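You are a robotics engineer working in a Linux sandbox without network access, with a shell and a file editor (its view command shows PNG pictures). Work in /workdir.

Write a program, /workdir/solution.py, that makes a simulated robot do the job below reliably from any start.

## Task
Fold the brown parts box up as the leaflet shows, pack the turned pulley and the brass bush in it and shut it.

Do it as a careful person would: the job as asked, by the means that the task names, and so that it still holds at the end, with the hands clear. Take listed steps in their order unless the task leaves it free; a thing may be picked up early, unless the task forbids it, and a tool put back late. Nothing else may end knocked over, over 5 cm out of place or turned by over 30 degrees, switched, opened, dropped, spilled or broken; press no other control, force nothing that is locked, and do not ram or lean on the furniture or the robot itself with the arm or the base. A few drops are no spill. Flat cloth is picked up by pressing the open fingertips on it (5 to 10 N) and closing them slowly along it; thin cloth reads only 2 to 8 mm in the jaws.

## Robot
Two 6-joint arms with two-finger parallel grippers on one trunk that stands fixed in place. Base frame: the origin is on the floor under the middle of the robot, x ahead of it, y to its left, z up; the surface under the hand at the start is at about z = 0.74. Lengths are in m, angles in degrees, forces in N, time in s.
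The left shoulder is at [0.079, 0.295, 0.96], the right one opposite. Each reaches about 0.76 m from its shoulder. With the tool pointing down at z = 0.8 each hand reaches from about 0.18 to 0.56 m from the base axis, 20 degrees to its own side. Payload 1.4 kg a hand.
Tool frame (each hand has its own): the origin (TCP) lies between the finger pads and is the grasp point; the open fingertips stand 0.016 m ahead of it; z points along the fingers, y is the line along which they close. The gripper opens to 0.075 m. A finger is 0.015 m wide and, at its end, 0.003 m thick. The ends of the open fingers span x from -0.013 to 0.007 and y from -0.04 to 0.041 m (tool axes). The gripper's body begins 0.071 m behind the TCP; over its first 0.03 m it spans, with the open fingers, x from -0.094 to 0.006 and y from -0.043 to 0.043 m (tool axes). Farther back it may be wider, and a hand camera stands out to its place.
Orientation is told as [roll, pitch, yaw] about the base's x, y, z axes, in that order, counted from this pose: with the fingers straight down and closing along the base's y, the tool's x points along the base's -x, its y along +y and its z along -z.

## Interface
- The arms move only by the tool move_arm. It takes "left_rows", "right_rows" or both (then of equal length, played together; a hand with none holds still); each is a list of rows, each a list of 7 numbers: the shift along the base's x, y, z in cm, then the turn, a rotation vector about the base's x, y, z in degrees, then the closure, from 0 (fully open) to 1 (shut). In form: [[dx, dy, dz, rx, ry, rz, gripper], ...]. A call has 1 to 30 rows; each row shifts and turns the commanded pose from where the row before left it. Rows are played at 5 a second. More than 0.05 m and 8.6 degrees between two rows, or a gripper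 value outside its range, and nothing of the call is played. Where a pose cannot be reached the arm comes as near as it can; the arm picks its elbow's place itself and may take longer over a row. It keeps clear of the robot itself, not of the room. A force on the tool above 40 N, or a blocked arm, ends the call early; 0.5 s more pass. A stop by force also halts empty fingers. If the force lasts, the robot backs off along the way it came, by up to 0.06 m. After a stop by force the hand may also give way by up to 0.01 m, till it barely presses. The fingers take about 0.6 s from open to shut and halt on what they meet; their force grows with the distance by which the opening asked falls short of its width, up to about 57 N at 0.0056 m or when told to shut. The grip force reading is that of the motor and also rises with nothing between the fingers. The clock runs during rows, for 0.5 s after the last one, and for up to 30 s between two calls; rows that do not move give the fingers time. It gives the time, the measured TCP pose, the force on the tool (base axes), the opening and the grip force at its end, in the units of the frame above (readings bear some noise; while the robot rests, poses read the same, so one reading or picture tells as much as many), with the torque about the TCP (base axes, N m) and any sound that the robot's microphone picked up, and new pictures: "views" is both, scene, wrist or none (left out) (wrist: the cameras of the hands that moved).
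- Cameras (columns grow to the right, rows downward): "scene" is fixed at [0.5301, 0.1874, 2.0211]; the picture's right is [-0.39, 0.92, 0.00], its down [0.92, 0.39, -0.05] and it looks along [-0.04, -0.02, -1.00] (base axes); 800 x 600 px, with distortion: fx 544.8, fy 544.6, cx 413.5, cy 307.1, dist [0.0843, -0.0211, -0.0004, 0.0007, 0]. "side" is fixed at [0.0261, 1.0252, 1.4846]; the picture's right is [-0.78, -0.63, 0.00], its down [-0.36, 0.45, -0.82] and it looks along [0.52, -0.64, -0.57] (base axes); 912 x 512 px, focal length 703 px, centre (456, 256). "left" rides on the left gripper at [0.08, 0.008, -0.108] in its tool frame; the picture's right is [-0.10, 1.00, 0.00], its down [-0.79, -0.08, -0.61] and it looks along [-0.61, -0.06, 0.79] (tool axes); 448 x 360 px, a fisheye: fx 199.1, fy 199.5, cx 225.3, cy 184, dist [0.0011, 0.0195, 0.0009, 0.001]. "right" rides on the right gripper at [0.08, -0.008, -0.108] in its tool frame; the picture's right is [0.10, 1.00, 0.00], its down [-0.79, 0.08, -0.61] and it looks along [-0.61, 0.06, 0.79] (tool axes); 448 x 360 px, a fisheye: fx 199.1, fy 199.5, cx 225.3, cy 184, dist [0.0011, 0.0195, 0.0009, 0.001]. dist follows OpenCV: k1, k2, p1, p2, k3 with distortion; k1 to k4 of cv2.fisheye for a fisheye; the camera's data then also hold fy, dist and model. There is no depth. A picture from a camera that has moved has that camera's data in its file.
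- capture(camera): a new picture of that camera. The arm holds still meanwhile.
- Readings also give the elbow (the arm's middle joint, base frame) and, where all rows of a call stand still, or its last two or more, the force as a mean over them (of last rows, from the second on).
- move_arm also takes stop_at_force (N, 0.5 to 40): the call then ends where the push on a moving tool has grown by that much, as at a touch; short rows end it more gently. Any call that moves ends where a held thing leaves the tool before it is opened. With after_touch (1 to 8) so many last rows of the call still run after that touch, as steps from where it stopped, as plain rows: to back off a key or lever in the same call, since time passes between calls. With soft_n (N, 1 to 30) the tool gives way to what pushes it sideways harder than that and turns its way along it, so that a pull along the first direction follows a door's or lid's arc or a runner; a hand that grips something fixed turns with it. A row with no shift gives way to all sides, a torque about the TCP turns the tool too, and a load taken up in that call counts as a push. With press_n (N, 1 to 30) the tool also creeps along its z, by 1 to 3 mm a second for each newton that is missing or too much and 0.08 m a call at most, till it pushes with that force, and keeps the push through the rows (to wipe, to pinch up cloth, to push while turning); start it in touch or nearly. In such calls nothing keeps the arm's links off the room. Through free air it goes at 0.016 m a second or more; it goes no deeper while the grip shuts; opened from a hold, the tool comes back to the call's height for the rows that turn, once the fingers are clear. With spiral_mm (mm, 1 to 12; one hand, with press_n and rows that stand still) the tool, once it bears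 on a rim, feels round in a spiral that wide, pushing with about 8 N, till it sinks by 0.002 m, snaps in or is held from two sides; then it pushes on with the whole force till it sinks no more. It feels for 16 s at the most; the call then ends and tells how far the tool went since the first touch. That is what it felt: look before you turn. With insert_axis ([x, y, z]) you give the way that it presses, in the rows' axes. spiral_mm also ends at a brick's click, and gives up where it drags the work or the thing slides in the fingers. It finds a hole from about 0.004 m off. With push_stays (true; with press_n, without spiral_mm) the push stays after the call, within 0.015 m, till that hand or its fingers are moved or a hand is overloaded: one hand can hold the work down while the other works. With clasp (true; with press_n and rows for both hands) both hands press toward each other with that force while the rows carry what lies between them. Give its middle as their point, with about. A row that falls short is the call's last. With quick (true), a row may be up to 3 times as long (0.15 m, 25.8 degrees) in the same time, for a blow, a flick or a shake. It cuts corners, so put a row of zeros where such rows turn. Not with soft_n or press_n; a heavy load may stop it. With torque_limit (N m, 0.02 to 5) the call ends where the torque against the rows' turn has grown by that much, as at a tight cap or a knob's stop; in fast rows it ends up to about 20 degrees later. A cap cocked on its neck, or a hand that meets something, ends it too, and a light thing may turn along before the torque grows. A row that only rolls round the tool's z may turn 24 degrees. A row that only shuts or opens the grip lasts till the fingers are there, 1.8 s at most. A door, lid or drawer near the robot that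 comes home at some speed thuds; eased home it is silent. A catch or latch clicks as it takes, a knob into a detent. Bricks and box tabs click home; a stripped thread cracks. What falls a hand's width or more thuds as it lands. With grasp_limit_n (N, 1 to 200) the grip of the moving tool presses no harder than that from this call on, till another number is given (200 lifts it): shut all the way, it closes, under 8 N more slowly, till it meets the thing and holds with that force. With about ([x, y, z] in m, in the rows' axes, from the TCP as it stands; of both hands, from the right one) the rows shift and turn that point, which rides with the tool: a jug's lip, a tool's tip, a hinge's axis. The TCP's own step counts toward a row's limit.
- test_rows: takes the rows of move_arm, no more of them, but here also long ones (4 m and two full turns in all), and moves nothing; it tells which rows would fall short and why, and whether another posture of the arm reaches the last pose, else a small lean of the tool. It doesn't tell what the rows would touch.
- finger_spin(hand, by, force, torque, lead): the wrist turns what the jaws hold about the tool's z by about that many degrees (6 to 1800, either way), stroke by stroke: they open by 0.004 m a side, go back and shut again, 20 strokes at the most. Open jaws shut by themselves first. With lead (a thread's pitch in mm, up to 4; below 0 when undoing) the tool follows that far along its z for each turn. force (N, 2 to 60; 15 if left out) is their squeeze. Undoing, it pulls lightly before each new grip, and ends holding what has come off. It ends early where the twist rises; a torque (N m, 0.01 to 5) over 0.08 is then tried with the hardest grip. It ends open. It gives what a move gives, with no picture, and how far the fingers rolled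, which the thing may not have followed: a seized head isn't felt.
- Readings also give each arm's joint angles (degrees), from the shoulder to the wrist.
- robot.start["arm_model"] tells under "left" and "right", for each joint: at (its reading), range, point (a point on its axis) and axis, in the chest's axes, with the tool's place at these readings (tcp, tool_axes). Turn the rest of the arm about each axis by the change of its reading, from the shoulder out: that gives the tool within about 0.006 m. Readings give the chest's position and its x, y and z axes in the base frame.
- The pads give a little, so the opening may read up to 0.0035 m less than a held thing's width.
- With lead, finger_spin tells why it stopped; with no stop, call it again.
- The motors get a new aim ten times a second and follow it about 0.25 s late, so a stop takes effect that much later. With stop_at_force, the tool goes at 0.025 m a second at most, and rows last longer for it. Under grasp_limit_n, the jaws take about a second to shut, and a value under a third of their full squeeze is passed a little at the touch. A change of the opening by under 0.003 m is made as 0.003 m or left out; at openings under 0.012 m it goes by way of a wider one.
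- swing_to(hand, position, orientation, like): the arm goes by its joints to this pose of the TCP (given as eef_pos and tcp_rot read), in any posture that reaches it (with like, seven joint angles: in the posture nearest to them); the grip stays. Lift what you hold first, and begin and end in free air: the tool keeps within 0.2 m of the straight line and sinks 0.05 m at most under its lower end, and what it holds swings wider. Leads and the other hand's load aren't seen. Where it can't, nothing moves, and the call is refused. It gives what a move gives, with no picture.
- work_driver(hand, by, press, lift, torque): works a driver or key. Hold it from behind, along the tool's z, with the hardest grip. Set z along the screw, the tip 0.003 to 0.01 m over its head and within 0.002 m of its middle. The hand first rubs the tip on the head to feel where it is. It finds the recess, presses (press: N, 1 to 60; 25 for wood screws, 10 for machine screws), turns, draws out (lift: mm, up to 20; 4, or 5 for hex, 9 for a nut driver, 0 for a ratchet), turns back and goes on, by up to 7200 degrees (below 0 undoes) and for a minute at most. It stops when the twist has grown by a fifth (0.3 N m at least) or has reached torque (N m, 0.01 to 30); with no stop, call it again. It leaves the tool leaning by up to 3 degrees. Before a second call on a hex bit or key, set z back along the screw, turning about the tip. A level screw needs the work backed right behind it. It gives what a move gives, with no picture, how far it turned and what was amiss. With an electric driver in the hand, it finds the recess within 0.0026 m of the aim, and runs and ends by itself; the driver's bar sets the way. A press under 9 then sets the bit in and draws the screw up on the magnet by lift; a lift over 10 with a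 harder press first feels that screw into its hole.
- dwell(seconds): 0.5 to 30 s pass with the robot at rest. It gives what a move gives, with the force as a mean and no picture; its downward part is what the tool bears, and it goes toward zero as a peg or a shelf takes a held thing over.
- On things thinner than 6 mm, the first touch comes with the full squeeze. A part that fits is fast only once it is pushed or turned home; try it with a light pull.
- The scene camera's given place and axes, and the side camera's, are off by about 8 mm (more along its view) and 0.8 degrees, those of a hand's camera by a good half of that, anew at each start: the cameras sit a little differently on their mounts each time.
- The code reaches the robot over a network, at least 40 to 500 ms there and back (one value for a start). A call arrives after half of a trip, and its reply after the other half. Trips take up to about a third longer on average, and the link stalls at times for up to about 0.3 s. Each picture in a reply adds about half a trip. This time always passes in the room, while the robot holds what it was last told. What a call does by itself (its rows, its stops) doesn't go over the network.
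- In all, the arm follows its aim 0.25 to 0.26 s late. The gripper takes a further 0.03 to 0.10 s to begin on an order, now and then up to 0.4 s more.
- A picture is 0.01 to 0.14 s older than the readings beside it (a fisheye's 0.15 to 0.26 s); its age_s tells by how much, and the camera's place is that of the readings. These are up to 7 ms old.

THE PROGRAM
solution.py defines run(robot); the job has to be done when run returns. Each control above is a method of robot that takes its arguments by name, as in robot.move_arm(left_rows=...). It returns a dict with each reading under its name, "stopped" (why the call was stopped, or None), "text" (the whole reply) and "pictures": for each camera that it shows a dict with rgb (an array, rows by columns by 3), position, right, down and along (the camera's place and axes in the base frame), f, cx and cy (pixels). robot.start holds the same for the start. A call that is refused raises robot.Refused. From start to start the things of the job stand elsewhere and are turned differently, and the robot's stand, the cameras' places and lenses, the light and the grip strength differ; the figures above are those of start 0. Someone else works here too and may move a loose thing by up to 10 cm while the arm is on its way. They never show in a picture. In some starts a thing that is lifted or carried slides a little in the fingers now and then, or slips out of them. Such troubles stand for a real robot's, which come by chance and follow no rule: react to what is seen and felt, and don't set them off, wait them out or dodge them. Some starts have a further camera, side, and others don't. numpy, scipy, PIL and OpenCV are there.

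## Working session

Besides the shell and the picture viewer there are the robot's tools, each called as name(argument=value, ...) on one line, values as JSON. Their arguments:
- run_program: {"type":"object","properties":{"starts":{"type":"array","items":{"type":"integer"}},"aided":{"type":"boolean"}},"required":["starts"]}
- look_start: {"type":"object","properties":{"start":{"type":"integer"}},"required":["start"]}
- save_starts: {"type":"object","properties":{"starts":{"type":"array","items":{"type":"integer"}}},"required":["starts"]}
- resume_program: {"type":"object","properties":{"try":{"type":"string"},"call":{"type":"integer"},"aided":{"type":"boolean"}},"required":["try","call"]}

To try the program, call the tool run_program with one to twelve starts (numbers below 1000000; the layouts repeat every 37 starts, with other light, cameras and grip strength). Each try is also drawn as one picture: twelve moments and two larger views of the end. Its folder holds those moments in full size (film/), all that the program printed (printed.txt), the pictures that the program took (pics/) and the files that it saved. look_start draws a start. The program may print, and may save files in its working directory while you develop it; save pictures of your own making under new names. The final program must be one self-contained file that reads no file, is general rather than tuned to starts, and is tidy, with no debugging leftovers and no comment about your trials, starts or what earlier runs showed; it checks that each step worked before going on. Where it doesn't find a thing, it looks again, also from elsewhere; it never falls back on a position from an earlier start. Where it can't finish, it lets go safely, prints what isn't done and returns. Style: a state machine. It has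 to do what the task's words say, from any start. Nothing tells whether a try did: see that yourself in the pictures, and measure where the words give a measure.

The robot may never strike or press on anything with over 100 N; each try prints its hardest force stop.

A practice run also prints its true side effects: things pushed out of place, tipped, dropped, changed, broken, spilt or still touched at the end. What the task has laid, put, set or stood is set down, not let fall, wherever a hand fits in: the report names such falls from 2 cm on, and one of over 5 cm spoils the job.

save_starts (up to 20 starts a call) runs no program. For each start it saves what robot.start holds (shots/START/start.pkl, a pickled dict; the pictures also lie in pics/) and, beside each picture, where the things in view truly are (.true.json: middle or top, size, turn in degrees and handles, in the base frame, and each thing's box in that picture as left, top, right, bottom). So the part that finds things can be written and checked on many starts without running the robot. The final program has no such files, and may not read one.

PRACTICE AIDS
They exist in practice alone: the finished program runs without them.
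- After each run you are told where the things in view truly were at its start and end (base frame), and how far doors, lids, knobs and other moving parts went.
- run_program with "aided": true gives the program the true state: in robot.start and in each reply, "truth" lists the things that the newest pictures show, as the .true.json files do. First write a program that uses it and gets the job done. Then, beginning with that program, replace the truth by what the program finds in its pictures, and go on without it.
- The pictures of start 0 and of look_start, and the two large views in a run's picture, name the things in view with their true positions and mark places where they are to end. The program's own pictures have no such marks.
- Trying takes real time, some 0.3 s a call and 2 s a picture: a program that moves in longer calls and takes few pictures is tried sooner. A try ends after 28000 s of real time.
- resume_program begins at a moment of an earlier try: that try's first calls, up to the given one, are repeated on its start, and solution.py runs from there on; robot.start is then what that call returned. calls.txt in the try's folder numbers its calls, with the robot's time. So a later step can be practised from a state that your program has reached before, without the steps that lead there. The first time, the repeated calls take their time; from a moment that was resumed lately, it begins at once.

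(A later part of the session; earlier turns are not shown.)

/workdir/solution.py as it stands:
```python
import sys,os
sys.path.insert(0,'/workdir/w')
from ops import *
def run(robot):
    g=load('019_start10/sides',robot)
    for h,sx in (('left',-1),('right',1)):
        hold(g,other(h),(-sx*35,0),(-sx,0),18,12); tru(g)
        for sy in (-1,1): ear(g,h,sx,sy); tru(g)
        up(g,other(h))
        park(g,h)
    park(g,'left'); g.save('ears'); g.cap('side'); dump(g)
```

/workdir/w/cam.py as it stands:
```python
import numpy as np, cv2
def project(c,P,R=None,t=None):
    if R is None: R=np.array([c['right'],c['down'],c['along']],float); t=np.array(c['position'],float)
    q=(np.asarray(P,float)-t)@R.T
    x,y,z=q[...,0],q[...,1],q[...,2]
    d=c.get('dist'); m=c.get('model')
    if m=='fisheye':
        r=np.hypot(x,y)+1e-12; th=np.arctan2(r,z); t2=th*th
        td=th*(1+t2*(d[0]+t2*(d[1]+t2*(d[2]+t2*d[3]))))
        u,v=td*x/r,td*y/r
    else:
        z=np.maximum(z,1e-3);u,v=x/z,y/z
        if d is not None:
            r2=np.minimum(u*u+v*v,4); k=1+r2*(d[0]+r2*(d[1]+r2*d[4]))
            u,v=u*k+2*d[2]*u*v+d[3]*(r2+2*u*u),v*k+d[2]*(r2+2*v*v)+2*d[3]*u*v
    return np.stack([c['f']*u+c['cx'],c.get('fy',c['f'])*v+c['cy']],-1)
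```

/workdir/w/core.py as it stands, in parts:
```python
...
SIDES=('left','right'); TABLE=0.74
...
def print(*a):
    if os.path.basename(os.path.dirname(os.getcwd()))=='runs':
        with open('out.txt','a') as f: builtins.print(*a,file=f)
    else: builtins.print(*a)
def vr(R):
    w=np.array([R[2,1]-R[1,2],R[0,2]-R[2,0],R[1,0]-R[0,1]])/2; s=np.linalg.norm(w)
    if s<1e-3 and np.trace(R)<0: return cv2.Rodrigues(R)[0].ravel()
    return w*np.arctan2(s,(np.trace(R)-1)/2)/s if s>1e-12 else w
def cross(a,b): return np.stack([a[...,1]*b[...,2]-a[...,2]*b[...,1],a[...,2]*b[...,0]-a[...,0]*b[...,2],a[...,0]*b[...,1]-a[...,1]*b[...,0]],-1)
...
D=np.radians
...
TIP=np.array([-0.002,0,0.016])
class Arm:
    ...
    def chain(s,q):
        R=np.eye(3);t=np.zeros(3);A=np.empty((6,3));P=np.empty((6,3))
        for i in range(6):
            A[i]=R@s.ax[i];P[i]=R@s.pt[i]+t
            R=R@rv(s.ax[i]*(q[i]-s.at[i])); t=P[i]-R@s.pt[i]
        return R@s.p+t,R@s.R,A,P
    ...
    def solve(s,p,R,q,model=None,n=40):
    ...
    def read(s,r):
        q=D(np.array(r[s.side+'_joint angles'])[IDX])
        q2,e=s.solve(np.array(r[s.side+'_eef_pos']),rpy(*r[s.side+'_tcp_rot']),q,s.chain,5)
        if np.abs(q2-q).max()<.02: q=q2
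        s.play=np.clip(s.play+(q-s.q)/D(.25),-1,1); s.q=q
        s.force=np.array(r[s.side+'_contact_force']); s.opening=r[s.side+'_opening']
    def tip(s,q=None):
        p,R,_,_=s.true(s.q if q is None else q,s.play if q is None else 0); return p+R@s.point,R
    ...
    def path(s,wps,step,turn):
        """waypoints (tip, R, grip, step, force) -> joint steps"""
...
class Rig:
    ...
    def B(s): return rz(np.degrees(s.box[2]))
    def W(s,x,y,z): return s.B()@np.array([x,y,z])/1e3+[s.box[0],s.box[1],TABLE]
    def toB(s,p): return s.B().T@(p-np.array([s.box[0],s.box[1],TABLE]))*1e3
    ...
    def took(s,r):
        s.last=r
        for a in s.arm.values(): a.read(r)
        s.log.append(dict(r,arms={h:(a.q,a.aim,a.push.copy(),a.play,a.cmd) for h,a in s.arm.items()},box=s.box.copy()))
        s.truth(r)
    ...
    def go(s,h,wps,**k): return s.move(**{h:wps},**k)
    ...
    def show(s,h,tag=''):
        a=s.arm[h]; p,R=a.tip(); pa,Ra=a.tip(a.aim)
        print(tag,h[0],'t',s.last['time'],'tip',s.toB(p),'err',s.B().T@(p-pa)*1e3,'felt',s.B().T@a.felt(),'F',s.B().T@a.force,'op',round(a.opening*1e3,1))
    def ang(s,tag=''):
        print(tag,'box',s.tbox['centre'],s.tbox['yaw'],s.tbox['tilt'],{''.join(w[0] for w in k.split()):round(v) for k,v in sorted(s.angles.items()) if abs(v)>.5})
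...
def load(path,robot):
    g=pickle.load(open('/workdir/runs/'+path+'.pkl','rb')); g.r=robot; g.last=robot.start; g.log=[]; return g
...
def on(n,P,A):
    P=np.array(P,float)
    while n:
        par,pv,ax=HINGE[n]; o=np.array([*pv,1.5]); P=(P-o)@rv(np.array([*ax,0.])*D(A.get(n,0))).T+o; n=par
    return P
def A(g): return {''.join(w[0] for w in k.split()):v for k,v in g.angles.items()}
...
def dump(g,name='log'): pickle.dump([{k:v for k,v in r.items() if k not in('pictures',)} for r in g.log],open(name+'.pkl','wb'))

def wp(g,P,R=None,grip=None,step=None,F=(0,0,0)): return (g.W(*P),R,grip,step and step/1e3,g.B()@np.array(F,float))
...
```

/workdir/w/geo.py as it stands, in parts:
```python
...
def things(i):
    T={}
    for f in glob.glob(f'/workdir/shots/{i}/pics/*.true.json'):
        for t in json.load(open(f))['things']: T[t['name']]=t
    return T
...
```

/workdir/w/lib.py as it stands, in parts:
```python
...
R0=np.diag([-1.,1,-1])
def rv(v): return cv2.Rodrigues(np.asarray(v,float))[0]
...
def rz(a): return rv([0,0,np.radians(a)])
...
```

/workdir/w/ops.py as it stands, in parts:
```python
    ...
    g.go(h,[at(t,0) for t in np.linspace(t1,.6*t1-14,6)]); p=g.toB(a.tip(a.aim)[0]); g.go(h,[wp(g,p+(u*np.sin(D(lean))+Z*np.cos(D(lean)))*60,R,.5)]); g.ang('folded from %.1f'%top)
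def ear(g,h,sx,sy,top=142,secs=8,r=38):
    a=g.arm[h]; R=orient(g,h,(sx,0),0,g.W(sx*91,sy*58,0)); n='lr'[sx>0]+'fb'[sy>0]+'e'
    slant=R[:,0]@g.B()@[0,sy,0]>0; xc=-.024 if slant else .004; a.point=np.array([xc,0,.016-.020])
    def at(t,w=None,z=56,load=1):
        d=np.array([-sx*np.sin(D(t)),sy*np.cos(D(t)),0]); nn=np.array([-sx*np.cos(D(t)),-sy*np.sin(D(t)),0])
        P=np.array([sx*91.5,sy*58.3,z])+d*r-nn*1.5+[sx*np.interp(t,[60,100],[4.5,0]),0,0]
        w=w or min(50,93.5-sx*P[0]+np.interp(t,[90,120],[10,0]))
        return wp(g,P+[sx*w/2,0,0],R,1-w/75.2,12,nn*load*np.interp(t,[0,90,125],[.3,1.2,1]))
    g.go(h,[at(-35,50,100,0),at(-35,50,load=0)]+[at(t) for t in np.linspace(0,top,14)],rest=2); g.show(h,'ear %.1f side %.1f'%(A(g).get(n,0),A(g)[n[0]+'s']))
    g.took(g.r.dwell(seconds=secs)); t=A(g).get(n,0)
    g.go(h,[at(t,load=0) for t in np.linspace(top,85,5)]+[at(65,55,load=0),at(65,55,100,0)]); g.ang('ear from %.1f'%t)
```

resume_program(try="019_start10", call=43, aided=true)

```text
start 10: the program ran to its end; ended at 258 s after 24 calls; force stops 0; side effects: none; picture: runs/020_start10/film.png
truly, at the start (base frame, m): brown parts box middle [0.341, 0.069, 0.741], turned -101.0 degrees; turned pulley middle [0.417, -0.137, 0.748], turned 157.0 degrees; brown parts box inside top [0.343, 0.068, 0.743], turned -101.0 degrees; brass bush middle [0.46, -0.23, 0.749], turned 157.0 degrees; brown parts box right back ear middle [0.405, -0.066, 0.741], turned to 0.0 degrees (shut 90.0, open 0.0); brown parts box right side middle [0.319, -0.05, 0.741], turned to -0.0 degrees (shut 90.0, open 0.0); brown parts box front wall middle [0.252, 0.085, 0.741], turned to -0.0 degrees (shut 90.0, open 0.0); brown parts box left side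 middle [0.364, 0.187, 0.741], turned to -0.0 degrees (shut 90.0, open 0.0); brown parts box wall top middle [0.22, 0.091, 0.741], turned to -0.0 degrees (shut 90.0, open 0.0); brown parts box left front ear middle [0.277, 0.203, 0.741], turned to -0.0 degrees (shut 90.0, open 0.0); brown parts box right lid wing middle [0.498, -0.07, 0.741], turned to 0.0 degrees (shut 90.0, open 0.0); brown parts box right front ear middle [0.233, -0.034, 0.741], turned to -0.0 degrees (shut 90.0, open 0.0); brown parts box back wall middle [0.431, 0.052, 0.741], turned to -0.0 degrees (shut 90.0, open 0.0); brown parts box inner wall middle [0.189, 0.097, 0.741], turned to -0.0 degrees (shut 90.0, open 0.0); brown parts box left back ear middle [0.45, 0.171, 0.741], turned to 0.0 degrees (shut 90.0, open 0.0); brown parts box lid middle [0.515, 0.036, 0.741], turned to -0.0 degrees (shut 90.0, open 0.0)
truly, at the end (base frame, m): brown parts box middle [0.338, 0.069, 0.741], turned -101.0 degrees; turned pulley middle [0.417, -0.137, 0.748], turned 157.0 degrees; brown parts box inside top [0.339, 0.069, 0.743], turned -101.0 degrees; brass bush middle [0.46, -0.23, 0.749], turned 157.0 degrees; brown parts box left front ear middle [0.27, 0.182, 0.77], turned to -0.6 degrees (shut 90.0, open 0.0); brown parts box left side middle [0.356, 0.165, 0.77], turned to 77.9 degrees (shut 90.0, open 0.0); brown parts box left back ear middle [0.442, 0.147, 0.77], turned to 1.3 degrees (shut 90.0, open 0.0); brown parts box wall top middle [0.217, 0.093, 0.742], turned to 1.2 degrees (shut 90.0, open 0.0); brown parts box front wall middle [0.248, 0.086, 0.742], turned to 0.8 degrees (shut 90.0, open 0.0); brown parts box inner wall middle [0.185, 0.099, 0.744], turned to 0.0 degrees (shut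 90.0, open 0.0); brown parts box right side middle [0.319, -0.027, 0.77], turned to 77.8 degrees (shut 90.0, open 0.0); brown parts box right back ear middle [0.405, -0.044, 0.77], turned to -0.7 degrees (shut 90.0, open 0.0); brown parts box right front ear middle [0.233, -0.01, 0.77], turned to 0.9 degrees (shut 90.0, open 0.0); brown parts box back wall middle [0.427, 0.052, 0.741], turned to 0.0 degrees (shut 90.0, open 0.0); brown parts box left lid wing middle [0.534, 0.141, 0.742], turned to 0.2 degrees (shut 90.0, open 0.0); brown parts box right lid wing middle [0.493, -0.071, 0.742], turned to 0.2 degrees (shut 90.0, open 0.0)
truly, parts that move: brown parts box right back ear turns from 90 (shut) to 0 (open) degrees: 0 at the start, -0.7 to 13.7 on the way, -0.7 at the end; brown parts box right side turns from 90 (shut) to 0 (open) degrees: -0 at the start, -0 to 132.1 on the way, 77.8 at the end; brown parts box front wall turns from 90 (shut) to 0 (open) degrees: -0 at the start, -2.2 to 0.8 on the way, 0.8 at the end; brown parts box left side turns from 90 (shut) to 0 (open) degrees: -0 at the start, -0 to 132.7 on the way, 77.9 at the end; brown parts box wall top turns from 90 (shut) to 0 (open) degrees: -0 at the start, -0 to 1.6 on the way, 1.2 at the end; brown parts box left front ear turns from 90 (shut) to 0 (open) degrees: -0 at the start, -0.6 to 8.2 on the way, -0.6 at the end; brown parts box right lid wing turns from 90 (shut) to 0 (open) degrees: 0 at the start, 0 to 0.2 on the way, 0.2 at the end; brown parts box right front ear turns from 90 (shut) to 0 (open) degrees: -0 at the start, -0 to 8.6 on the way, 0.9 at the end
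```

```bash
/workdir/w/o
```

```text
== runs/020_start10
hold r t 158.6 tip [39.8  1.8  0.8] err [ 4.8  1.8 -2.2] felt [ -0.   -0.2 -10.8] F [ 1.8  1.5 14.3] op 0.0
   box moved [0. 0. 0.]
ear 7.7 side 110.5 l t 166.8 tip [-91.  -52.   55.9] err [-10.8 -22.7  -0.1] felt [ 1.4  3.4 -1.8] F [-2.8 -4.2  1.5] op 26.6
ear from 6.5 box [0.341, 0.069, 0.741] -101.0 0 {'lfe': 1, 'ls': 78, 'rs': 78, 'wt': 1}
   box moved [0. 0. 0.]
ear 9.8 side 106.2 l t 187.9 tip [-96.6  52.5  59.8] err [-16.4  23.2   3.8] felt [ 2.9 -3.9 -1.2] F [-2.7  5.8 -0.1] op 26.0
ear from 8.9 box [0.34, 0.068, 0.741] -100.0 0 {'fw': 1, 'lbe': 1, 'lfe': -1, 'ls': 78, 'rs': 78, 'wt': 1}
   box moved [-1. -1.  1.]
hold l t 209.1 tip [-38.6  -1.4   1.4] err [-3.6 -1.4 -1.6] felt [  0.4   0.1 -11.8] F [-1.7  1.2 13.5] op 0.0
   box moved [0. 0. 0.]
ear 7.7 side 103.9 r t 217.7 tip [ 97.3 -40.4  55. ] err [ 17.1 -11.1  -1. ] felt [-1.9  1.9 -0.8] F [ 2.6 -2.2  1.2] op 26.3
ear from 0.6 box [0.34, 0.068, 0.741] -100.0 0 {'lbe': 1, 'lfe': -1, 'ls': 78, 'rfe': 1, 'rs': 78, 'wt': 1}
   box moved [0. 0. 0.]
ear 12.9 side 103.7 r t 238.7 tip [98.7 53.5 55.3] err [18.5 24.3 -0.7] felt [-3.1 -5.2 -1.9] F [1.5 5.9 0.9] op 25.8
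ear from 12.0 box [0.338, 0.069, 0.741] -101.0 0 {'fw': 1, 'lbe': 1, 'lfe': -1, 'ls': 78, 'rbe': -1, 'rfe': 1, 'rs': 79, 'wt': 1}
   box moved [-2.  1. -1.]
SAVED ears 258.1
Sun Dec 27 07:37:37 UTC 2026
```

```bash
cd /workdir
python3 - <<'E'
s=open('/workdir/w/ops.py').read()
s=s[:s.index("def ear(")]+'''
def dirn(n,v,ang): return on(n,np.array(v,float),ang)-on(n,np.zeros(3),ang)
def grasp(g,n,P,along,ang,sign):
    """tool pose for pads on both faces of panel n at flat point P, fingers pointing along flat direction `along`"""
    z=g.B()@dirn(n,(*along,0),ang); y=sign*g.B()@dirn(n,Z,ang)
    return on(n,(*P,1.5),ang),np.column_stack([np.cross(y,z),y,z])
def roll6(g,h,P,R):
    """wrist roll that a pose needs, unlimited"""
    p=g.W(*P); sg=1 if h=='left' else -1; a=g.arm[h]; az=np.degrees(np.arctan2(p[1]-.3*sg,p[0]-.06))
    return (np.degrees(np.arctan2(-R[1,0],-R[0,0]))-az+180)%360-180
def ear(g,h,sx,sy,top=142,secs=8,r=38,side=84):
    a=g.arm[h]; n='lr'[sx>0]+'fb'[sy>0]+'e'; a.point=TIP; now=0
    def at(t,sign,w,lift=0,s=side):
        P,R=grasp(g,n,(sx*(127+lift),sy*(58.3+r)),(-sx,0),{n:t,n[0]+'s':s},sign); return P,R,1-w/75.2
    for stage in range(2):
        best=None
        for sign in (1,-1):
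            j=[roll6(g,h,*at(t,sign,0)[:2]) for t in range(int(now),top+1,2)]
            ok=np.cumprod(np.abs(j)<112).sum()
            if best is None or ok>best[0]: best=(ok,sign)
        sign=best[1]; end=min(top,now+2*best[0]); P,R,gr=at(now,sign,40,50,78)
        p=g.toB(a.tip(a.aim)[0]); j0=roll6(g,h,p,a.tip(a.aim)[1]); j1=roll6(g,h,P,R); W=[]
        if abs(j1-j0)>150: W=[wp(g,P,rz(-(j1-j0)/2)@R,gr)]
        g.go(h,W+[wp(g,P,R,gr),wp(g,*at(now,sign,40,0,78),15)],turn=8); g.go(h,[wp(g,*at(now,sign,0,0,78))]); g.show(h,'pinch')
        g.go(h,[wp(g,*at(t,sign,0),15) for t in np.linspace(now,end,int((end-now)/7)+2)],rest=1); g.show(h,'ear %.1f side %.1f'%(A(g).get(n,0),A(g)[n[0]+'s']))
        g.took(g.r.dwell(seconds=secs if end==top else 5)); t=A(g).get(n,0); now=.65*(end-12)
        g.go(h,[wp(g,*at(t,sign,0),15) for t in np.linspace(end,now,int((end-now)/7)+2)]); g.go(h,[wp(g,*at(now,sign,25))]); g.go(h,[wp(g,*at(now,sign,25,50))]); g.ang('ear from %.1f'%t)
        if end==top: break
'''
open('/workdir/w/ops.py','w').write(s)
E
sed -i 's/(-sx\*35,0),(-sx,0),18,12/(-sx*38,-15),(-sx,0),22,15/' solution.py
```

```text
(no output)
```

resume_program(try="019_start10", call=43, aided=true)

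```text
start 10: the program ran to its end; ended at 284 s after 50 calls; force stops 0; side effects: none; picture: runs/021_start10/film.png
truly, at the start (base frame, m): brown parts box middle [0.341, 0.069, 0.741], turned -101.0 degrees; turned pulley middle [0.417, -0.137, 0.748], turned 157.0 degrees; brown parts box inside top [0.343, 0.068, 0.743], turned -101.0 degrees; brass bush middle [0.46, -0.23, 0.749], turned 157.0 degrees; brown parts box right back ear middle [0.405, -0.066, 0.741], turned to 0.0 degrees (shut 90.0, open 0.0); brown parts box right side middle [0.319, -0.05, 0.741], turned to -0.0 degrees (shut 90.0, open 0.0); brown parts box front wall middle [0.252, 0.085, 0.741], turned to -0.0 degrees (shut 90.0, open 0.0); brown parts box left side middle [0.364, 0.187, 0.741], turned to -0.0 degrees (shut 90.0, open 0.0); brown parts box wall top middle [0.22, 0.091, 0.741], turned to -0.0 degrees (shut 90.0, open 0.0); brown parts box left front ear middle [0.277, 0.203, 0.741], turned to -0.0 degrees (shut 90.0, open 0.0); brown parts box right lid wing middle [0.498, -0.07, 0.741], turned to 0.0 degrees (shut 90.0, open 0.0); brown parts box right front ear middle [0.233, -0.034, 0.741], turned to -0.0 degrees (shut 90.0, open 0.0); brown parts box back wall middle [0.431, 0.052, 0.741], turned to -0.0 degrees (shut 90.0, open 0.0); brown parts box inner wall middle [0.189, 0.097, 0.741], turned to -0.0 degrees (shut 90.0, open 0.0); brown parts box left back ear middle [0.45, 0.171, 0.741], turned to 0.0 degrees (shut 90.0, open 0.0); brown parts box lid middle [0.515, 0.036, 0.741], turned to -0.0 degrees (shut 90.0, open 0.0)
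truly, at the end (base frame, m): brown parts box middle [0.343, 0.07, 0.741], turned -102.0 degrees; turned pulley middle [0.417, -0.137, 0.748], turned 157.0 degrees; brown parts box inside top [0.345, 0.07, 0.743], turned -102.0 degrees; brass bush middle [0.46, -0.23, 0.749], turned 157.0 degrees; brown parts box right back ear middle [0.407, -0.051, 0.767], turned to -1.3 degrees (shut 90.0, open 0.0); brown parts box right side middle [0.321, -0.033, 0.767], turned to 62.0 degrees (shut 90.0, open 0.0); brown parts box back wall middle [0.432, 0.051, 0.742], turned to 0.0 degrees (shut 90.0, open 0.0); brown parts box right front ear middle [0.236, -0.014, 0.767], turned to 0.0 degrees (shut 90.0, open 0.0); brown parts box right lid wing middle [0.496, -0.073, 0.742], turned to 0.0 degrees (shut 90.0, open 0.0); brown parts box left back ear middle [0.436, 0.129, 0.774], turned to 45.6 degrees (shut 90.0, open 0.0); brown parts box lid middle [0.516, 0.033, 0.742], turned to -0.1 degrees (shut 90.0, open 0.0); brown parts box front wall middle [0.255, 0.089, 0.742], turned to 0.0 degrees (shut 90.0, open 0.0); brown parts box left side middle [0.364, 0.165, 0.77], turned to 78.4 degrees (shut 90.0, open 0.0); brown parts box left front ear middle [0.298, 0.15, 0.776], turned to 83.7 degrees (shut 90.0, open 0.0); brown parts box wall top middle [0.223, 0.096, 0.742], turned to -0.0 degrees (shut 90.0, open 0.0); brown parts box lid flap middle [0.595, 0.016, 0.742], turned to 0.0 degrees (shut 90.0, open 0.0)
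truly, parts that move: brown parts box right back ear turns from 90 (shut) to 0 (open) degrees: 0 at the start, -4.8 to 0.1 on the way, -1.3 at the end; brown parts box right side turns from 90 (shut) to 0 (open) degrees: -0 at the start, -0 to 77.7 on the way, 62 at the end; brown parts box front wall turns from 90 (shut) to 0 (open) degrees: -0 at the start, -0 to 0.1 on the way, 0 at the end; brown parts box left side turns from 90 (shut) to 0 (open) degrees: -0 at the start, -0 to 91.7 on the way, 78.4 at the end; brown parts box wall top turns from 90 (shut) to 0 (open) degrees: -0 at the start, -0 to -0 on the way, -0 at the end; brown parts box left front ear turns from 90 (shut) to 0 (open) degrees: -0 at the start, -1.3 to 141.6 on the way, 83.7 at the end; brown parts box right lid wing turns from 90 (shut) to 0 (open) degrees: 0 at the start, 0 to 0 on the way, 0 at the end; brown parts box right front ear turns from 90 (shut) to 0 (open) degrees: -0 at the start, -0 to 0.1 on the way, 0 at the end
```

```bash
/workdir/w/o
```

```text
== runs/021_start10
hold r t 158.8 tip [ 43.1 -13.4   0.4] err [ 5.1  1.6 -2.6] felt [ -0.1  -0.1 -14. ] F [ 2.5  1.6 18.4] op 0.0
   box moved [0. 0. 0.]
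pinch l t 162.4 tip [-98.3 -98.2  36.7] err [ 0.6 -1.9  0.5] felt [-0.4  0.1 -0.6] F [-0.7  0.4  3.9] op 2.2
ear 87.4 side 84.4 l t 166.1 tip [-57.8 -59.6  41.1] err [-0.4 -1.3  0.3] felt [ 0.4  0.2 -1.4] F [ 1.1  0.  -0.6] op 2.2
ear from 88.2 box [0.341, 0.069, 0.741] -101.0 0 {'lfe': 50, 'ls': 78, 'rs': 78}
pinch l t 183.6 tip [-72.6 -82.4  39.9] err [-2.4 -0.1 -2.4] felt [ 0.1 -0.6  2.2] F [-0.4 -0.5  2.3] op 2.2
ear 141.1 side 85.2 l t 187.5 tip [-73.3 -31.3  37.4] err [-1.3 -2.9 -1.9] felt [0.3 0.2 1.6] F [-1.6 -3.5 -0.5] op 2.2
ear from 141.6 box [0.343, 0.07, 0.741] -102.0 0 {'lfe': 84, 'ls': 78, 'rs': 78}
   box moved [ 2.  1. -1.]
pinch l t 206.4 tip [-98.4  96.8  37.7] err [0.5 0.5 1.5] felt [ 0.2 -0.  -1.8] F [-0.6  0.6  3. ] op 2.0
   >> 210.0 ['left hand out of reach, approached as far as the arm can: row 14 (row 14: the arm would meet the other arm; short by 0.003 m and 5.0 degrees)']
ear 82.3 side 83.5 l t 210.0 tip [-57.2  62.2  42.3] err [ 8.2 27.3  2.4] felt [ -3.8  11.6 -41.6] F [1.8 0.6 1. ] op 2.2
   >> 216.7 ['left hand out of reach, approached as far as the arm can: row 2 (row 2: the arm would meet the other arm; short by 0.007 m and 5.0 degrees)']
   >> 218.9 ['the right forearm leant on something, up to 7 N']
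ear from 83.0 box [0.344, 0.07, 0.741] -102.0 0 {'lbe': 47, 'lfe': 84, 'ls': 78, 'rs': 78}
pinch l t 221.7 tip [-54.1  70.8  50.8] err [8.8 2.9 6.9] felt [-1.5 -3.   6.8] F [-0.5  0.2  0.8] op 0.0
   >> 222.8 ['left hand out of reach, approached as far as the arm can: row 2 (row 2: the arm would meet the other arm; short by 0.01 m and 8.0 degrees)']
ear 45.6 side 78.5 l t 222.8 tip [-52.8  65.8  46.8] err [12.4 30.6  6.9] felt [ -3.2  11.2 -38.9] F [-0.1 -1.9 -0.4] op 0.0
   >> 229.6 ['left hand out of reach, approached as far as the arm can: row 2 (row 2: the arm would meet the other arm; short by 0.009 m and 7.0 degrees)']
   >> 231.7 ['the right forearm leant on something, up to 6 N']
ear from 45.6 box [0.344, 0.071, 0.741] -102.0 0 {'lbe': 46, 'lfe': 84, 'ls': 78, 'rs': 78}
   box moved [1. 1. 0.]
   >> 232.9 ['right hand out of reach, approached as far as the arm can: row 3 (row 3: the arm would meet the other arm; short by 0.014 m and 2.0 degrees)']
hold l t 241.6 tip [-31.5 -22.7   1.8] err [ 6.5 -7.7 -1.2] felt [-8.   0.8  8.6] F [-1.1  0.5 15.3] op 0.0
   box moved [0. 0. 0.]
   >> 243.5 ["right hand out of reach, approached as far as the arm can: row 6 (row 6: the arm would meet the robot's body; short by 0.007 m and 6.0 degrees)"]
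pinch r t 244.6 tip [ 38.3 -18.2   2.3] err [-60.6  78.1 -33.9] felt [ 10.    1.  -39.9] F [ 1.2  2.3 21.8] op 0.0
   >> 248.3 ['right hand out of reach, approached as far as the arm can: row 15 (row 15: joint 6 at its end (1 is at the shoulder); short by 0.001 m and 4.0 degrees)']
ear 0.0 side 61.8 r t 248.3 tip [ 36.  -15.4   1.5] err [-35.9  13.  -37.7] felt [  9.2 -16.1   1.8] F [ 5.7  0.8 20.6] op 0.0
   >> 259.7 ['right hand out of reach, approached as far as the arm can: row 10 (row 10: the arm would meet the other arm; short by 0.002 m and 4.0 degrees)']
ear from 0.0 box [0.344, 0.071, 0.741] -102.0 0 {'lbe': 46, 'lfe': 84, 'ls': 78, 'rs': 62}
   box moved [0. 0. 0.]
   >> 264.3 ['right hand out of reach, approached as far as the arm can: row 9 (row 9: joint 6 at its end (1 is at the shoulder); short by 0.006 m and 4.0 degrees)']
pinch r t 265.4 tip [62.3 41.9  2.7] err [-36.6 -54.4 -33.5] felt [19.3  0.2 37.3] F [-1.2  0.5  0.8] op 0.0
   >> 266.3 ['right hand out of reach, approached as far as the arm can: row 1 (row 1: joint 6 at its end (1 is at the shoulder); short by 0.006 m and 3.0 degrees)']
ear -1.3 side 56.9 r t 266.3 tip [64.5 51.8  8.5] err [ -7.5  23.4 -30.8] felt [-10.  -46.4 -33.1] F [ 0.7 -1.   0.5] op 0.0
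   >> 276.1 ['right hand out of reach, approached as far as the arm can: row 2 (row 2: joint 6 at its end (1 is at the shoulder); short by 0.005 m and 4.0 degrees)']
ear from -1.3 box [0.343, 0.07, 0.741] -102.0 0 {'lbe': 46, 'lfe': 84, 'ls': 78, 'rbe': -1, 'rs': 62}
   box moved [-1. -1.  0.]
   >> 281.8 ['right hand out of reach, approached as far as the arm can: row 3 (row 3: joint 6 at its end (1 is at the shoulder); short by 0.017 m and 5.0 degrees)']
SAVED ears 284.1
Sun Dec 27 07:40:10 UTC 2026
```

```bash
cd /workdir; cat > /tmp/k.py <<'E'
import sys; sys.path.insert(0,'/workdir/w')
from core import *
np.set_printoptions(precision=3,suppress=True,linewidth=200)
for i in (0,10,34):
    s=pickle.load(open(f'shots/{i}/start.pkl','rb')); a=Arm('left',s)
    p,R,A_,P=a.chain(a.at)
    if i==0: print('tool frame pts',(P-p)@R); print('axes',A_@R); print('world',P); print(np.degrees(a.rng))
    print(P[0],s['chest position'])
from geo import things
for i in range(37):
    T=things(i); l=T.get('leaflet'); b=T['brown parts box']
    print(i,b['centre'][:2],b['yaw'],'leaf',l and (l['centre'][:2],l['yaw']),[T[k]['centre'][:2] for k in('turned pulley','brass bush') if k in T])
print(l)
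E
python3 /tmp/k.py
```

```text
tool frame pts [[ 0.27   0.078  0.07 ]
 [ 0.251  0.073  0.029]
 [ 0.2    0.062 -0.23 ]
 [-0.044  0.    -0.24 ]
 [-0.082 -0.01  -0.166]
 [-0.044 -0.    -0.131]]
axes [[ 0.005 -0.006  1.   ]
 [-0.245  0.969  0.007]
 [-0.245  0.969  0.007]
 [-0.245  0.969  0.007]
 [-0.97  -0.245  0.   ]
 [-0.    -0.    -1.   ]]
world [[0.06  0.3   0.919]
 [0.079 0.295 0.96 ]
 [0.128 0.282 1.219]
 [0.372 0.219 1.23 ]
 [0.411 0.209 1.156]
 [0.373 0.219 1.121]]
[[-148.  173.]
 [ -88.  118.]
 [   2.  175.]
 [ -88.   88.]
 [   2.  178.]
 [-118.  118.]]
[0.06  0.3   0.919] [-0.0, -0.0, 0.9598]
[0.06  0.3   0.919] [0.0, -0.0, 0.96]
[0.06  0.3   0.919] [-0.0, -0.0, 0.96]
0 [0.43, 0.181] -91.0 leaf None [[0.38, -0.016], [0.573, -0.073]]
1 [0.419, 0.079] -121.0 leaf None [[0.302, -0.2], [0.331, -0.103]]
2 [0.345, 0.261] 23.0 leaf None [[0.274, -0.133], [0.373, 0.022]]
3 [0.392, 0.066] -69.0 leaf None [[0.317, -0.143], [0.52, -0.128]]
4 [0.409, 0.167] -130.0 leaf None [[0.367, -0.119], [0.269, -0.033]]
5 [0.424, 0.133] -138.0 leaf ([0.626, 0.488], -104.0) [[0.353, -0.094], [0.314, -0.29]]
6 [0.427, 0.02] -116.0 leaf None [[0.374, -0.161], [0.284, -0.16]]
7 [0.441, 0.125] -125.0 leaf None [[0.348, -0.205], [0.485, -0.154]]
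8 [0.451, 0.142] -121.0 leaf None [[0.265, -0.18], [0.368, -0.083]]
9 [0.305, 0.063] -118.0 leaf None [[0.337, -0.215], [0.198, -0.162]]
10 [0.341, 0.069] -101.0 leaf None [[0.417, -0.137], [0.46, -0.23]]
11 [0.454, 0.127] -170.0 leaf None [[0.592, -0.205], [0.383, -0.175]]
12 [0.457, 0.135] -114.0 leaf None [[0.329, -0.044], [0.44, -0.135]]
13 [0.301, 0.071] -72.0 leaf None [[0.217, -0.124], [0.335, -0.186]]
14 [0.275, 0.247] -31.0 leaf None [[0.331, -0.037], [0.403, 0.058]]
15 [0.368, 0.219] -152.0 leaf None [[0.362, -0.155], [0.475, -0.172]]
16 [0.441, 0.134] -162.0 leaf None [[0.385, -0.191], [0.486, -0.216]]
17 [0.434, 0.06] -83.0 leaf ([0.652, 0.522], -108.0) [[0.326, -0.145], [0.472, -0.188]]
18 [0.385, 0.255] -164.0 leaf None [[0.253, -0.077], [0.377, -0.155]]
19 [0.298, 0.168] -112.0 leaf None [[0.277, -0.172], [0.293, -0.033]]
20 [0.438, 0.103] -78.0 leaf None [[0.287, -0.131], [0.555, -0.19]]
21 [0.474, 0.291] -133.0 leaf None [[0.282, 0.094], [0.407, -0.105]]
22 [0.51, 0.127] 21.0 leaf None [[0.388, -0.257], [0.432, -0.122]]
23 [0.489, 0.135] -160.0 leaf None [[0.27, -0.162], [0.367, -0.254]]
24 [0.299, 0.181] -106.0 leaf None [[0.186, -0.029], [0.392, -0.062]]
25 [0.471, 0.198] -85.0 leaf None [[0.283, 0.055], [0.397, -0.066]]
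26 [0.443, 0.202] -175.0 leaf None [[0.343, -0.065], [0.54, -0.121]]
27 [0.274, 0.163] -95.0 leaf None [[0.409, -0.234], [0.38, -0.061]]
28 [0.474, 0.204] 49.0 leaf None [[0.29, -0.09], [0.258, 0.099]]
29 [0.38, -0.04] -109.0 leaf ([0.524, 0.401], -104.0) [[0.439, -0.313], [0.318, -0.257]]
30 [0.464, 0.066] 56.0 leaf None [[0.321, -0.117], [0.229, -0.04]]
31 [0.417, 0.142] 76.0 leaf None [[0.574, -0.065], [0.435, -0.119]]
32 [0.348, 0.081] -154.0 leaf None [[0.266, -0.115], [0.244, -0.22]]
33 [0.395, 0.28] -104.0 leaf None [[0.448, -0.017], [0.287, 0.011]]
34 [0.468, 0.214] 114.0 leaf None [[0.583, -0.033], [0.368, -0.065]]
35 [0.384, 0.216] 42.0 leaf None [[0.222, -0.009], [0.395, -0.088]]
36 [0.387, 0.068] 68.0 leaf None [[0.42, -0.154], [0.281, -0.181]]
None
```

View /workdir/runs/021_start10/film.png

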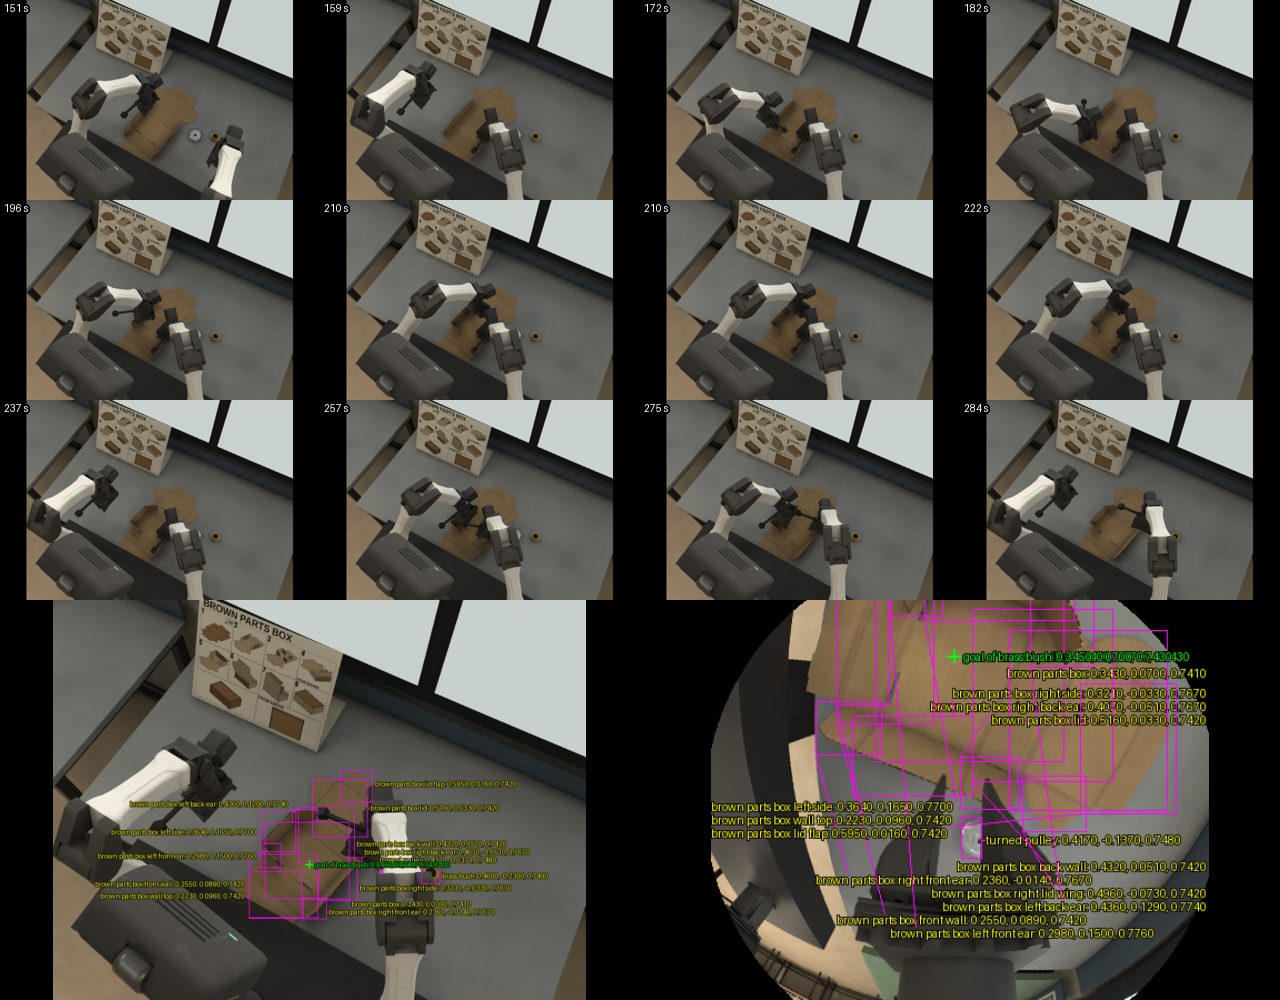

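```bash
cd /workdir; cat > solution.py <<'E'
import sys,os,re
sys.path.insert(0,'/workdir/w')
from core import *
def run(robot):
    g=Rig(robot); rs=np.random.RandomState(1); out=[]
    def rnd(h,p,ml=38):
        sg=1 if h=='left' else -1; az=np.degrees(np.arctan2(p[1]-.3*sg,p[0]-.06)); b=rs.uniform(0,6.283)
        return rv(np.array([np.cos(b),np.sin(b),0])*D(rs.uniform(0,ml)))@rz(az+rs.uniform(-105,105))@R0
    def ik(h,p,R):
        a=g.arm[h]; sg=1 if h=='left' else -1; q=a.at.copy(); q[0]=-np.arctan2(p[1]-.3*sg,p[0]-.06)*np.sign(-a.ax[0][2]); return a.solve(p,R,q,a.chain,80)
    def first(h,p,R,gr):
        c=g.arm[h].cmd; return [*map(float,(p-c[0])*100),*map(float,np.degrees(vr(R@c[1].T))),gr]
    n=0
    while n<1300:
        body=n%4==3; h=SIDES[rs.randint(2)]; o=SIDES[h=='left']; sg=1 if h=='left' else -1; gr=float(rs.choice([1,1,.5,0]))
        if body:
            p0=np.array([.38,sg*rs.uniform(-.05,.35),rs.uniform(.76,.9)]); d=np.array([-.01,0,0]); R=rnd(h,p0-[.15,0,0],50); Q={}
            rows={}
        else:
            po=np.array([rs.uniform(.28,.46),rs.uniform(-.08,.08),rs.uniform(.76,.82)]); Ro=rnd(o,po); qo,e=ik(o,po,Ro)
            if e>1e-3: continue
            b=rs.uniform(-.8,.8); d=np.array([np.sin(b),-sg*np.cos(b),0])*.01; p0=po-d*28+[rs.uniform(-.08,.08),0,rs.uniform(-.02,.05)]; R=rnd(h,p0+d*14)
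            rows={o+'_rows':[first(o,po,Ro,gr)]+[[0]*6+[gr]]*28}; Q={o:qo}
        q,e=ik(h,p0,R)
        if e>1e-3: continue
        rows[h+'_rows']=[first(h,p0,R,gr)]+[[*map(float,d*100),0,0,0,gr]]*28
        try: t=robot.test_rows(**rows)['text']
        except robot.Refused as e: print(e); continue
        n+=1; m=re.search(h+r' hand would fall short: row (\d+)[^(]*\(row \d+: ([^;]*); short by ([\d.]+) m and ([\d.]+)',t); k=int(m[1]) if m else 30
        qs=[]
        for i in range(min(k,29)):
            q,e=g.arm[h].solve(p0+d*i,R,q,g.arm[h].chain); qs.append((q,e))
        out.append(dict(h=h,body=body,Q=Q,qs=qs,k=k,why=m and m[2],short=m and (float(m[3]),float(m[4])),gr=gr,t=t))
    pickle.dump(out,open('coll.pkl','wb'))
    import collections; print(collections.Counter((o['body'],o['why'],o['k']>2) for o in out))
E
```

```text
(no output)
```

resume_program(try="018_start10", call=1)

```text
start 10: the program crashed; ended at 2 s after 0 calls; force stops 0; side effects: none; picture: runs/022_start10/film.png
truly, at the start (base frame, m): brown parts box middle [0.341, 0.069, 0.741], turned -101.0 degrees; turned pulley middle [0.417, -0.137, 0.748], turned 157.0 degrees; brown parts box inside top [0.343, 0.068, 0.743], turned -101.0 degrees; brass bush middle [0.46, -0.23, 0.749], turned 157.0 degrees; brown parts box right back ear middle [0.405, -0.066, 0.741], turned to 0.0 degrees (shut 90.0, open 0.0); brown parts box right side middle [0.319, -0.05, 0.741], turned to -0.0 degrees (shut 90.0, open 0.0); brown parts box front wall middle [0.252, 0.085, 0.741], turned to -0.0 degrees (shut 90.0, open 0.0); brown parts box left side middle [0.364, 0.187, 0.741], turned to -0.0 degrees (shut 90.0, open 0.0); brown parts box wall top middle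 [0.22, 0.091, 0.741], turned to -0.0 degrees (shut 90.0, open 0.0); brown parts box left front ear middle [0.277, 0.203, 0.741], turned to -0.0 degrees (shut 90.0, open 0.0); brown parts box right lid wing middle [0.498, -0.07, 0.741], turned to 0.0 degrees (shut 90.0, open 0.0); brown parts box right front ear middle [0.233, -0.034, 0.741], turned to -0.0 degrees (shut 90.0, open 0.0); brown parts box back wall middle [0.431, 0.052, 0.741], turned to -0.0 degrees (shut 90.0, open 0.0); brown parts box inner wall middle [0.189, 0.097, 0.741], turned to -0.0 degrees (shut 90.0, open 0.0); brown parts box left back ear middle [0.45, 0.171, 0.741], turned to 0.0 degrees (shut 90.0, open 0.0); brown parts box lid middle [0.515, 0.036, 0.741], turned to -0.0 degrees (shut 90.0, open 0.0)
truly, at the end (base frame, m): brown parts box middle [0.341, 0.069, 0.741], turned -101.0 degrees; turned pulley middle [0.417, -0.137, 0.748], turned 157.0 degrees; brown parts box inside top [0.343, 0.068, 0.743], turned -101.0 degrees; brass bush middle [0.46, -0.23, 0.749], turned 157.0 degrees; brown parts box front wall middle [0.252, 0.085, 0.741], turned to -0.0 degrees (shut 90.0, open 0.0); brown parts box left side middle [0.364, 0.187, 0.741], turned to -0.0 degrees (shut 90.0, open 0.0); brown parts box wall top middle [0.22, 0.091, 0.741], turned to -0.0 degrees (shut 90.0, open 0.0); brown parts box left front ear middle [0.277, 0.203, 0.741], turned to -0.0 degrees (shut 90.0, open 0.0); brown parts box right side middle [0.319, -0.05, 0.741], turned to -0.0 degrees (shut 90.0, open 0.0); brown parts box right back ear middle [0.405, -0.066, 0.741], turned to 0.0 degrees (shut 90.0, open 0.0); brown parts box back wall middle [0.431, 0.052, 0.741], turned to -0.0 degrees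 (shut 90.0, open 0.0); brown parts box inner wall middle [0.189, 0.097, 0.741], turned to -0.0 degrees (shut 90.0, open 0.0); brown parts box left back ear middle [0.45, 0.171, 0.741], turned to 0.0 degrees (shut 90.0, open 0.0); brown parts box right front ear middle [0.233, -0.034, 0.741], turned to -0.0 degrees (shut 90.0, open 0.0); brown parts box right lid wing middle [0.498, -0.07, 0.741], turned to 0.0 degrees (shut 90.0, open 0.0); brown parts box lid middle [0.515, 0.036, 0.741], turned to -0.0 degrees (shut 90.0, open 0.0)
truly, parts that move: brown parts box right back ear turns from 90 (shut) to 0 (open) degrees: 0 at the start, 0 to 0 on the way, 0 at the end; brown parts box right side turns from 90 (shut) to 0 (open) degrees: -0 at the start, -0 to -0 on the way, -0 at the end; brown parts box front wall turns from 90 (shut) to 0 (open) degrees: -0 at the start, -0 to -0 on the way, -0 at the end; brown parts box left side turns from 90 (shut) to 0 (open) degrees: -0 at the start, -0 to -0 on the way, -0 at the end; brown parts box wall top turns from 90 (shut) to 0 (open) degrees: -0 at the start, -0 to -0 on the way, -0 at the end; brown parts box left front ear turns from 90 (shut) to 0 (open) degrees: -0 at the start, -0 to -0 on the way, -0 at the end; brown parts box right lid wing turns from 90 (shut) to 0 (open) degrees: 0 at the start, 0 to 0 on the way, 0 at the end; brown parts box right front ear turns from 90 (shut) to 0 (open) degrees: -0 at the start, -0 to -0 on the way, -0 at the end
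Traceback (most recent call last):
  File "solution.py", line 5, in run
    g=Rig(robot); rs=np.random.RandomState(1); out=[]
  File "/workdir/w/core.py", line 104, in __init__
    s.r=robot; s.last=robot.start; s.arm={h:Arm(h,robot.start) for h in SIDES}; s.log=[]
                                            ~~~^^^^^^^^^^^^^^^
  File "/workdir/w/core.py", line 34, in __init__
    c=start['pictures'][side]; p,R=s.cmd
      ~~~~~~~~~~~~~~~~~^^^^^^
KeyError: 'left'
```

```bash
cd /workdir; cat $(ls -d runs/* | tail -1)/out.txt; tail -3 $(ls -d runs/* | tail -1)/printed.txt
```

```text
    c=start['pictures'][side]; p,R=s.cmd
      ~~~~~~~~~~~~~~~~~^^^^^^
KeyError: 'left'
cat: runs/022_start10/out.txt: No such file or directory
```

run_program(starts=[10], aided=true)

```text
start 10: the program ran to its end; ended at 225 s after 1300 calls; force stops 0; side effects: none; picture: runs/023_start10/film.png
truly, at the start (base frame, m): brown parts box middle [0.341, 0.069, 0.741], turned -101.0 degrees; turned pulley middle [0.417, -0.137, 0.748], turned 157.0 degrees; brown parts box inside top [0.343, 0.068, 0.743], turned -101.0 degrees; brass bush middle [0.46, -0.23, 0.749], turned 157.0 degrees; brown parts box right back ear middle [0.405, -0.066, 0.741], turned to 0.0 degrees (shut 90.0, open 0.0); brown parts box right side middle [0.319, -0.05, 0.741], turned to -0.0 degrees (shut 90.0, open 0.0); brown parts box front wall middle [0.252, 0.085, 0.741], turned to -0.0 degrees (shut 90.0, open 0.0); brown parts box left side middle [0.364, 0.187, 0.741], turned to -0.0 degrees (shut 90.0, open 0.0); brown parts box wall top middle [0.22, 0.091, 0.741], turned to -0.0 degrees (shut 90.0, open 0.0); brown parts box left front ear middle [0.277, 0.203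, 0.741], turned to -0.0 degrees (shut 90.0, open 0.0); brown parts box right lid wing middle [0.498, -0.07, 0.741], turned to 0.0 degrees (shut 90.0, open 0.0); brown parts box right front ear middle [0.233, -0.034, 0.741], turned to -0.0 degrees (shut 90.0, open 0.0); brown parts box back wall middle [0.431, 0.052, 0.741], turned to -0.0 degrees (shut 90.0, open 0.0); brown parts box inner wall middle [0.189, 0.097, 0.741], turned to -0.0 degrees (shut 90.0, open 0.0); brown parts box left back ear middle [0.45, 0.171, 0.741], turned to 0.0 degrees (shut 90.0, open 0.0); brown parts box lid middle [0.515, 0.036, 0.741], turned to -0.0 degrees (shut 90.0, open 0.0)
truly, at the end (base frame, m): brown parts box middle [0.341, 0.069, 0.741], turned -101.0 degrees; turned pulley middle [0.417, -0.137, 0.748], turned 157.0 degrees; brown parts box inside top [0.343, 0.068, 0.743], turned -101.0 degrees; brass bush middle [0.46, -0.23, 0.749], turned 157.0 degrees; brown parts box right back ear middle [0.405, -0.066, 0.741], turned to 0.0 degrees (shut 90.0, open 0.0); brown parts box right side middle [0.319, -0.05, 0.741], turned to -0.0 degrees (shut 90.0, open 0.0); brown parts box front wall middle [0.252, 0.085, 0.741], turned to -0.0 degrees (shut 90.0, open 0.0); brown parts box left side middle [0.364, 0.187, 0.741], turned to -0.0 degrees (shut 90.0, open 0.0); brown parts box wall top middle [0.22, 0.091, 0.741], turned to -0.0 degrees (shut 90.0, open 0.0); brown parts box left front ear middle [0.277, 0.203, 0.741], turned to -0.0 degrees (shut 90.0, open 0.0); brown parts box right lid wing middle [0.498, -0.07, 0.741], turned to 0.0 degrees (shut 90.0, open 0.0); brown parts box right front ear middle [0.233, -0.034, 0.741], turned to -0.0 degrees (shut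 90.0, open 0.0); brown parts box back wall middle [0.431, 0.052, 0.741], turned to -0.0 degrees (shut 90.0, open 0.0); brown parts box inner wall middle [0.189, 0.097, 0.741], turned to -0.0 degrees (shut 90.0, open 0.0); brown parts box left back ear middle [0.45, 0.171, 0.741], turned to 0.0 degrees (shut 90.0, open 0.0); brown parts box lid middle [0.515, 0.036, 0.741], turned to -0.0 degrees (shut 90.0, open 0.0)
truly, parts that move: brown parts box right back ear turns from 90 (shut) to 0 (open) degrees: 0 at the start, 0 to 0 on the way, 0 at the end; brown parts box right side turns from 90 (shut) to 0 (open) degrees: -0 at the start, -0 to -0 on the way, -0 at the end; brown parts box front wall turns from 90 (shut) to 0 (open) degrees: -0 at the start, -0 to -0 on the way, -0 at the end; brown parts box left side turns from 90 (shut) to 0 (open) degrees: -0 at the start, -0 to -0 on the way, -0 at the end; brown parts box wall top turns from 90 (shut) to 0 (open) degrees: -0 at the start, -0 to -0 on the way, -0 at the end; brown parts box left front ear turns from 90 (shut) to 0 (open) degrees: -0 at the start, -0 to -0 on the way, -0 at the end; brown parts box right lid wing turns from 90 (shut) to 0 (open) degrees: 0 at the start, 0 to 0 on the way, 0 at the end; brown parts box right front ear turns from 90 (shut) to 0 (open) degrees: -0 at the start, -0 to -0 on the way, -0 at the end
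```

```bash
cd /workdir; cat $(ls -d runs/* | tail -1)/out.txt; tail -3 $(ls -d runs/* | tail -1)/printed.txt
```

```text
Counter({(False, 'the arm would meet the other arm', True): 683, (True, "the arm would meet the robot's body", True): 264, (False, "the arm would meet the robot's body", False): 201, (True, 'the arm would meet the other arm', False): 38, (False, 'the arm would meet the other arm', False): 31, (False, None, True): 28, (False, 'joint 4 at its end (1 is at the shoulder)', True): 22, (True, None, True): 10, (False, "the arm can't take that pose from this posture", True): 5, (True, 'the arm would meet the other arm', True): 5, (False, "the arm would meet the robot's body", True): 5, (True, 'joint 3 at its end (1 is at the shoulder)', True): 4, (True, 'joint 6 at its end (1 is at the shoulder)', True): 3, (True, 'joint 4 at its end (1 is at the shoulder)', False): 1})
```

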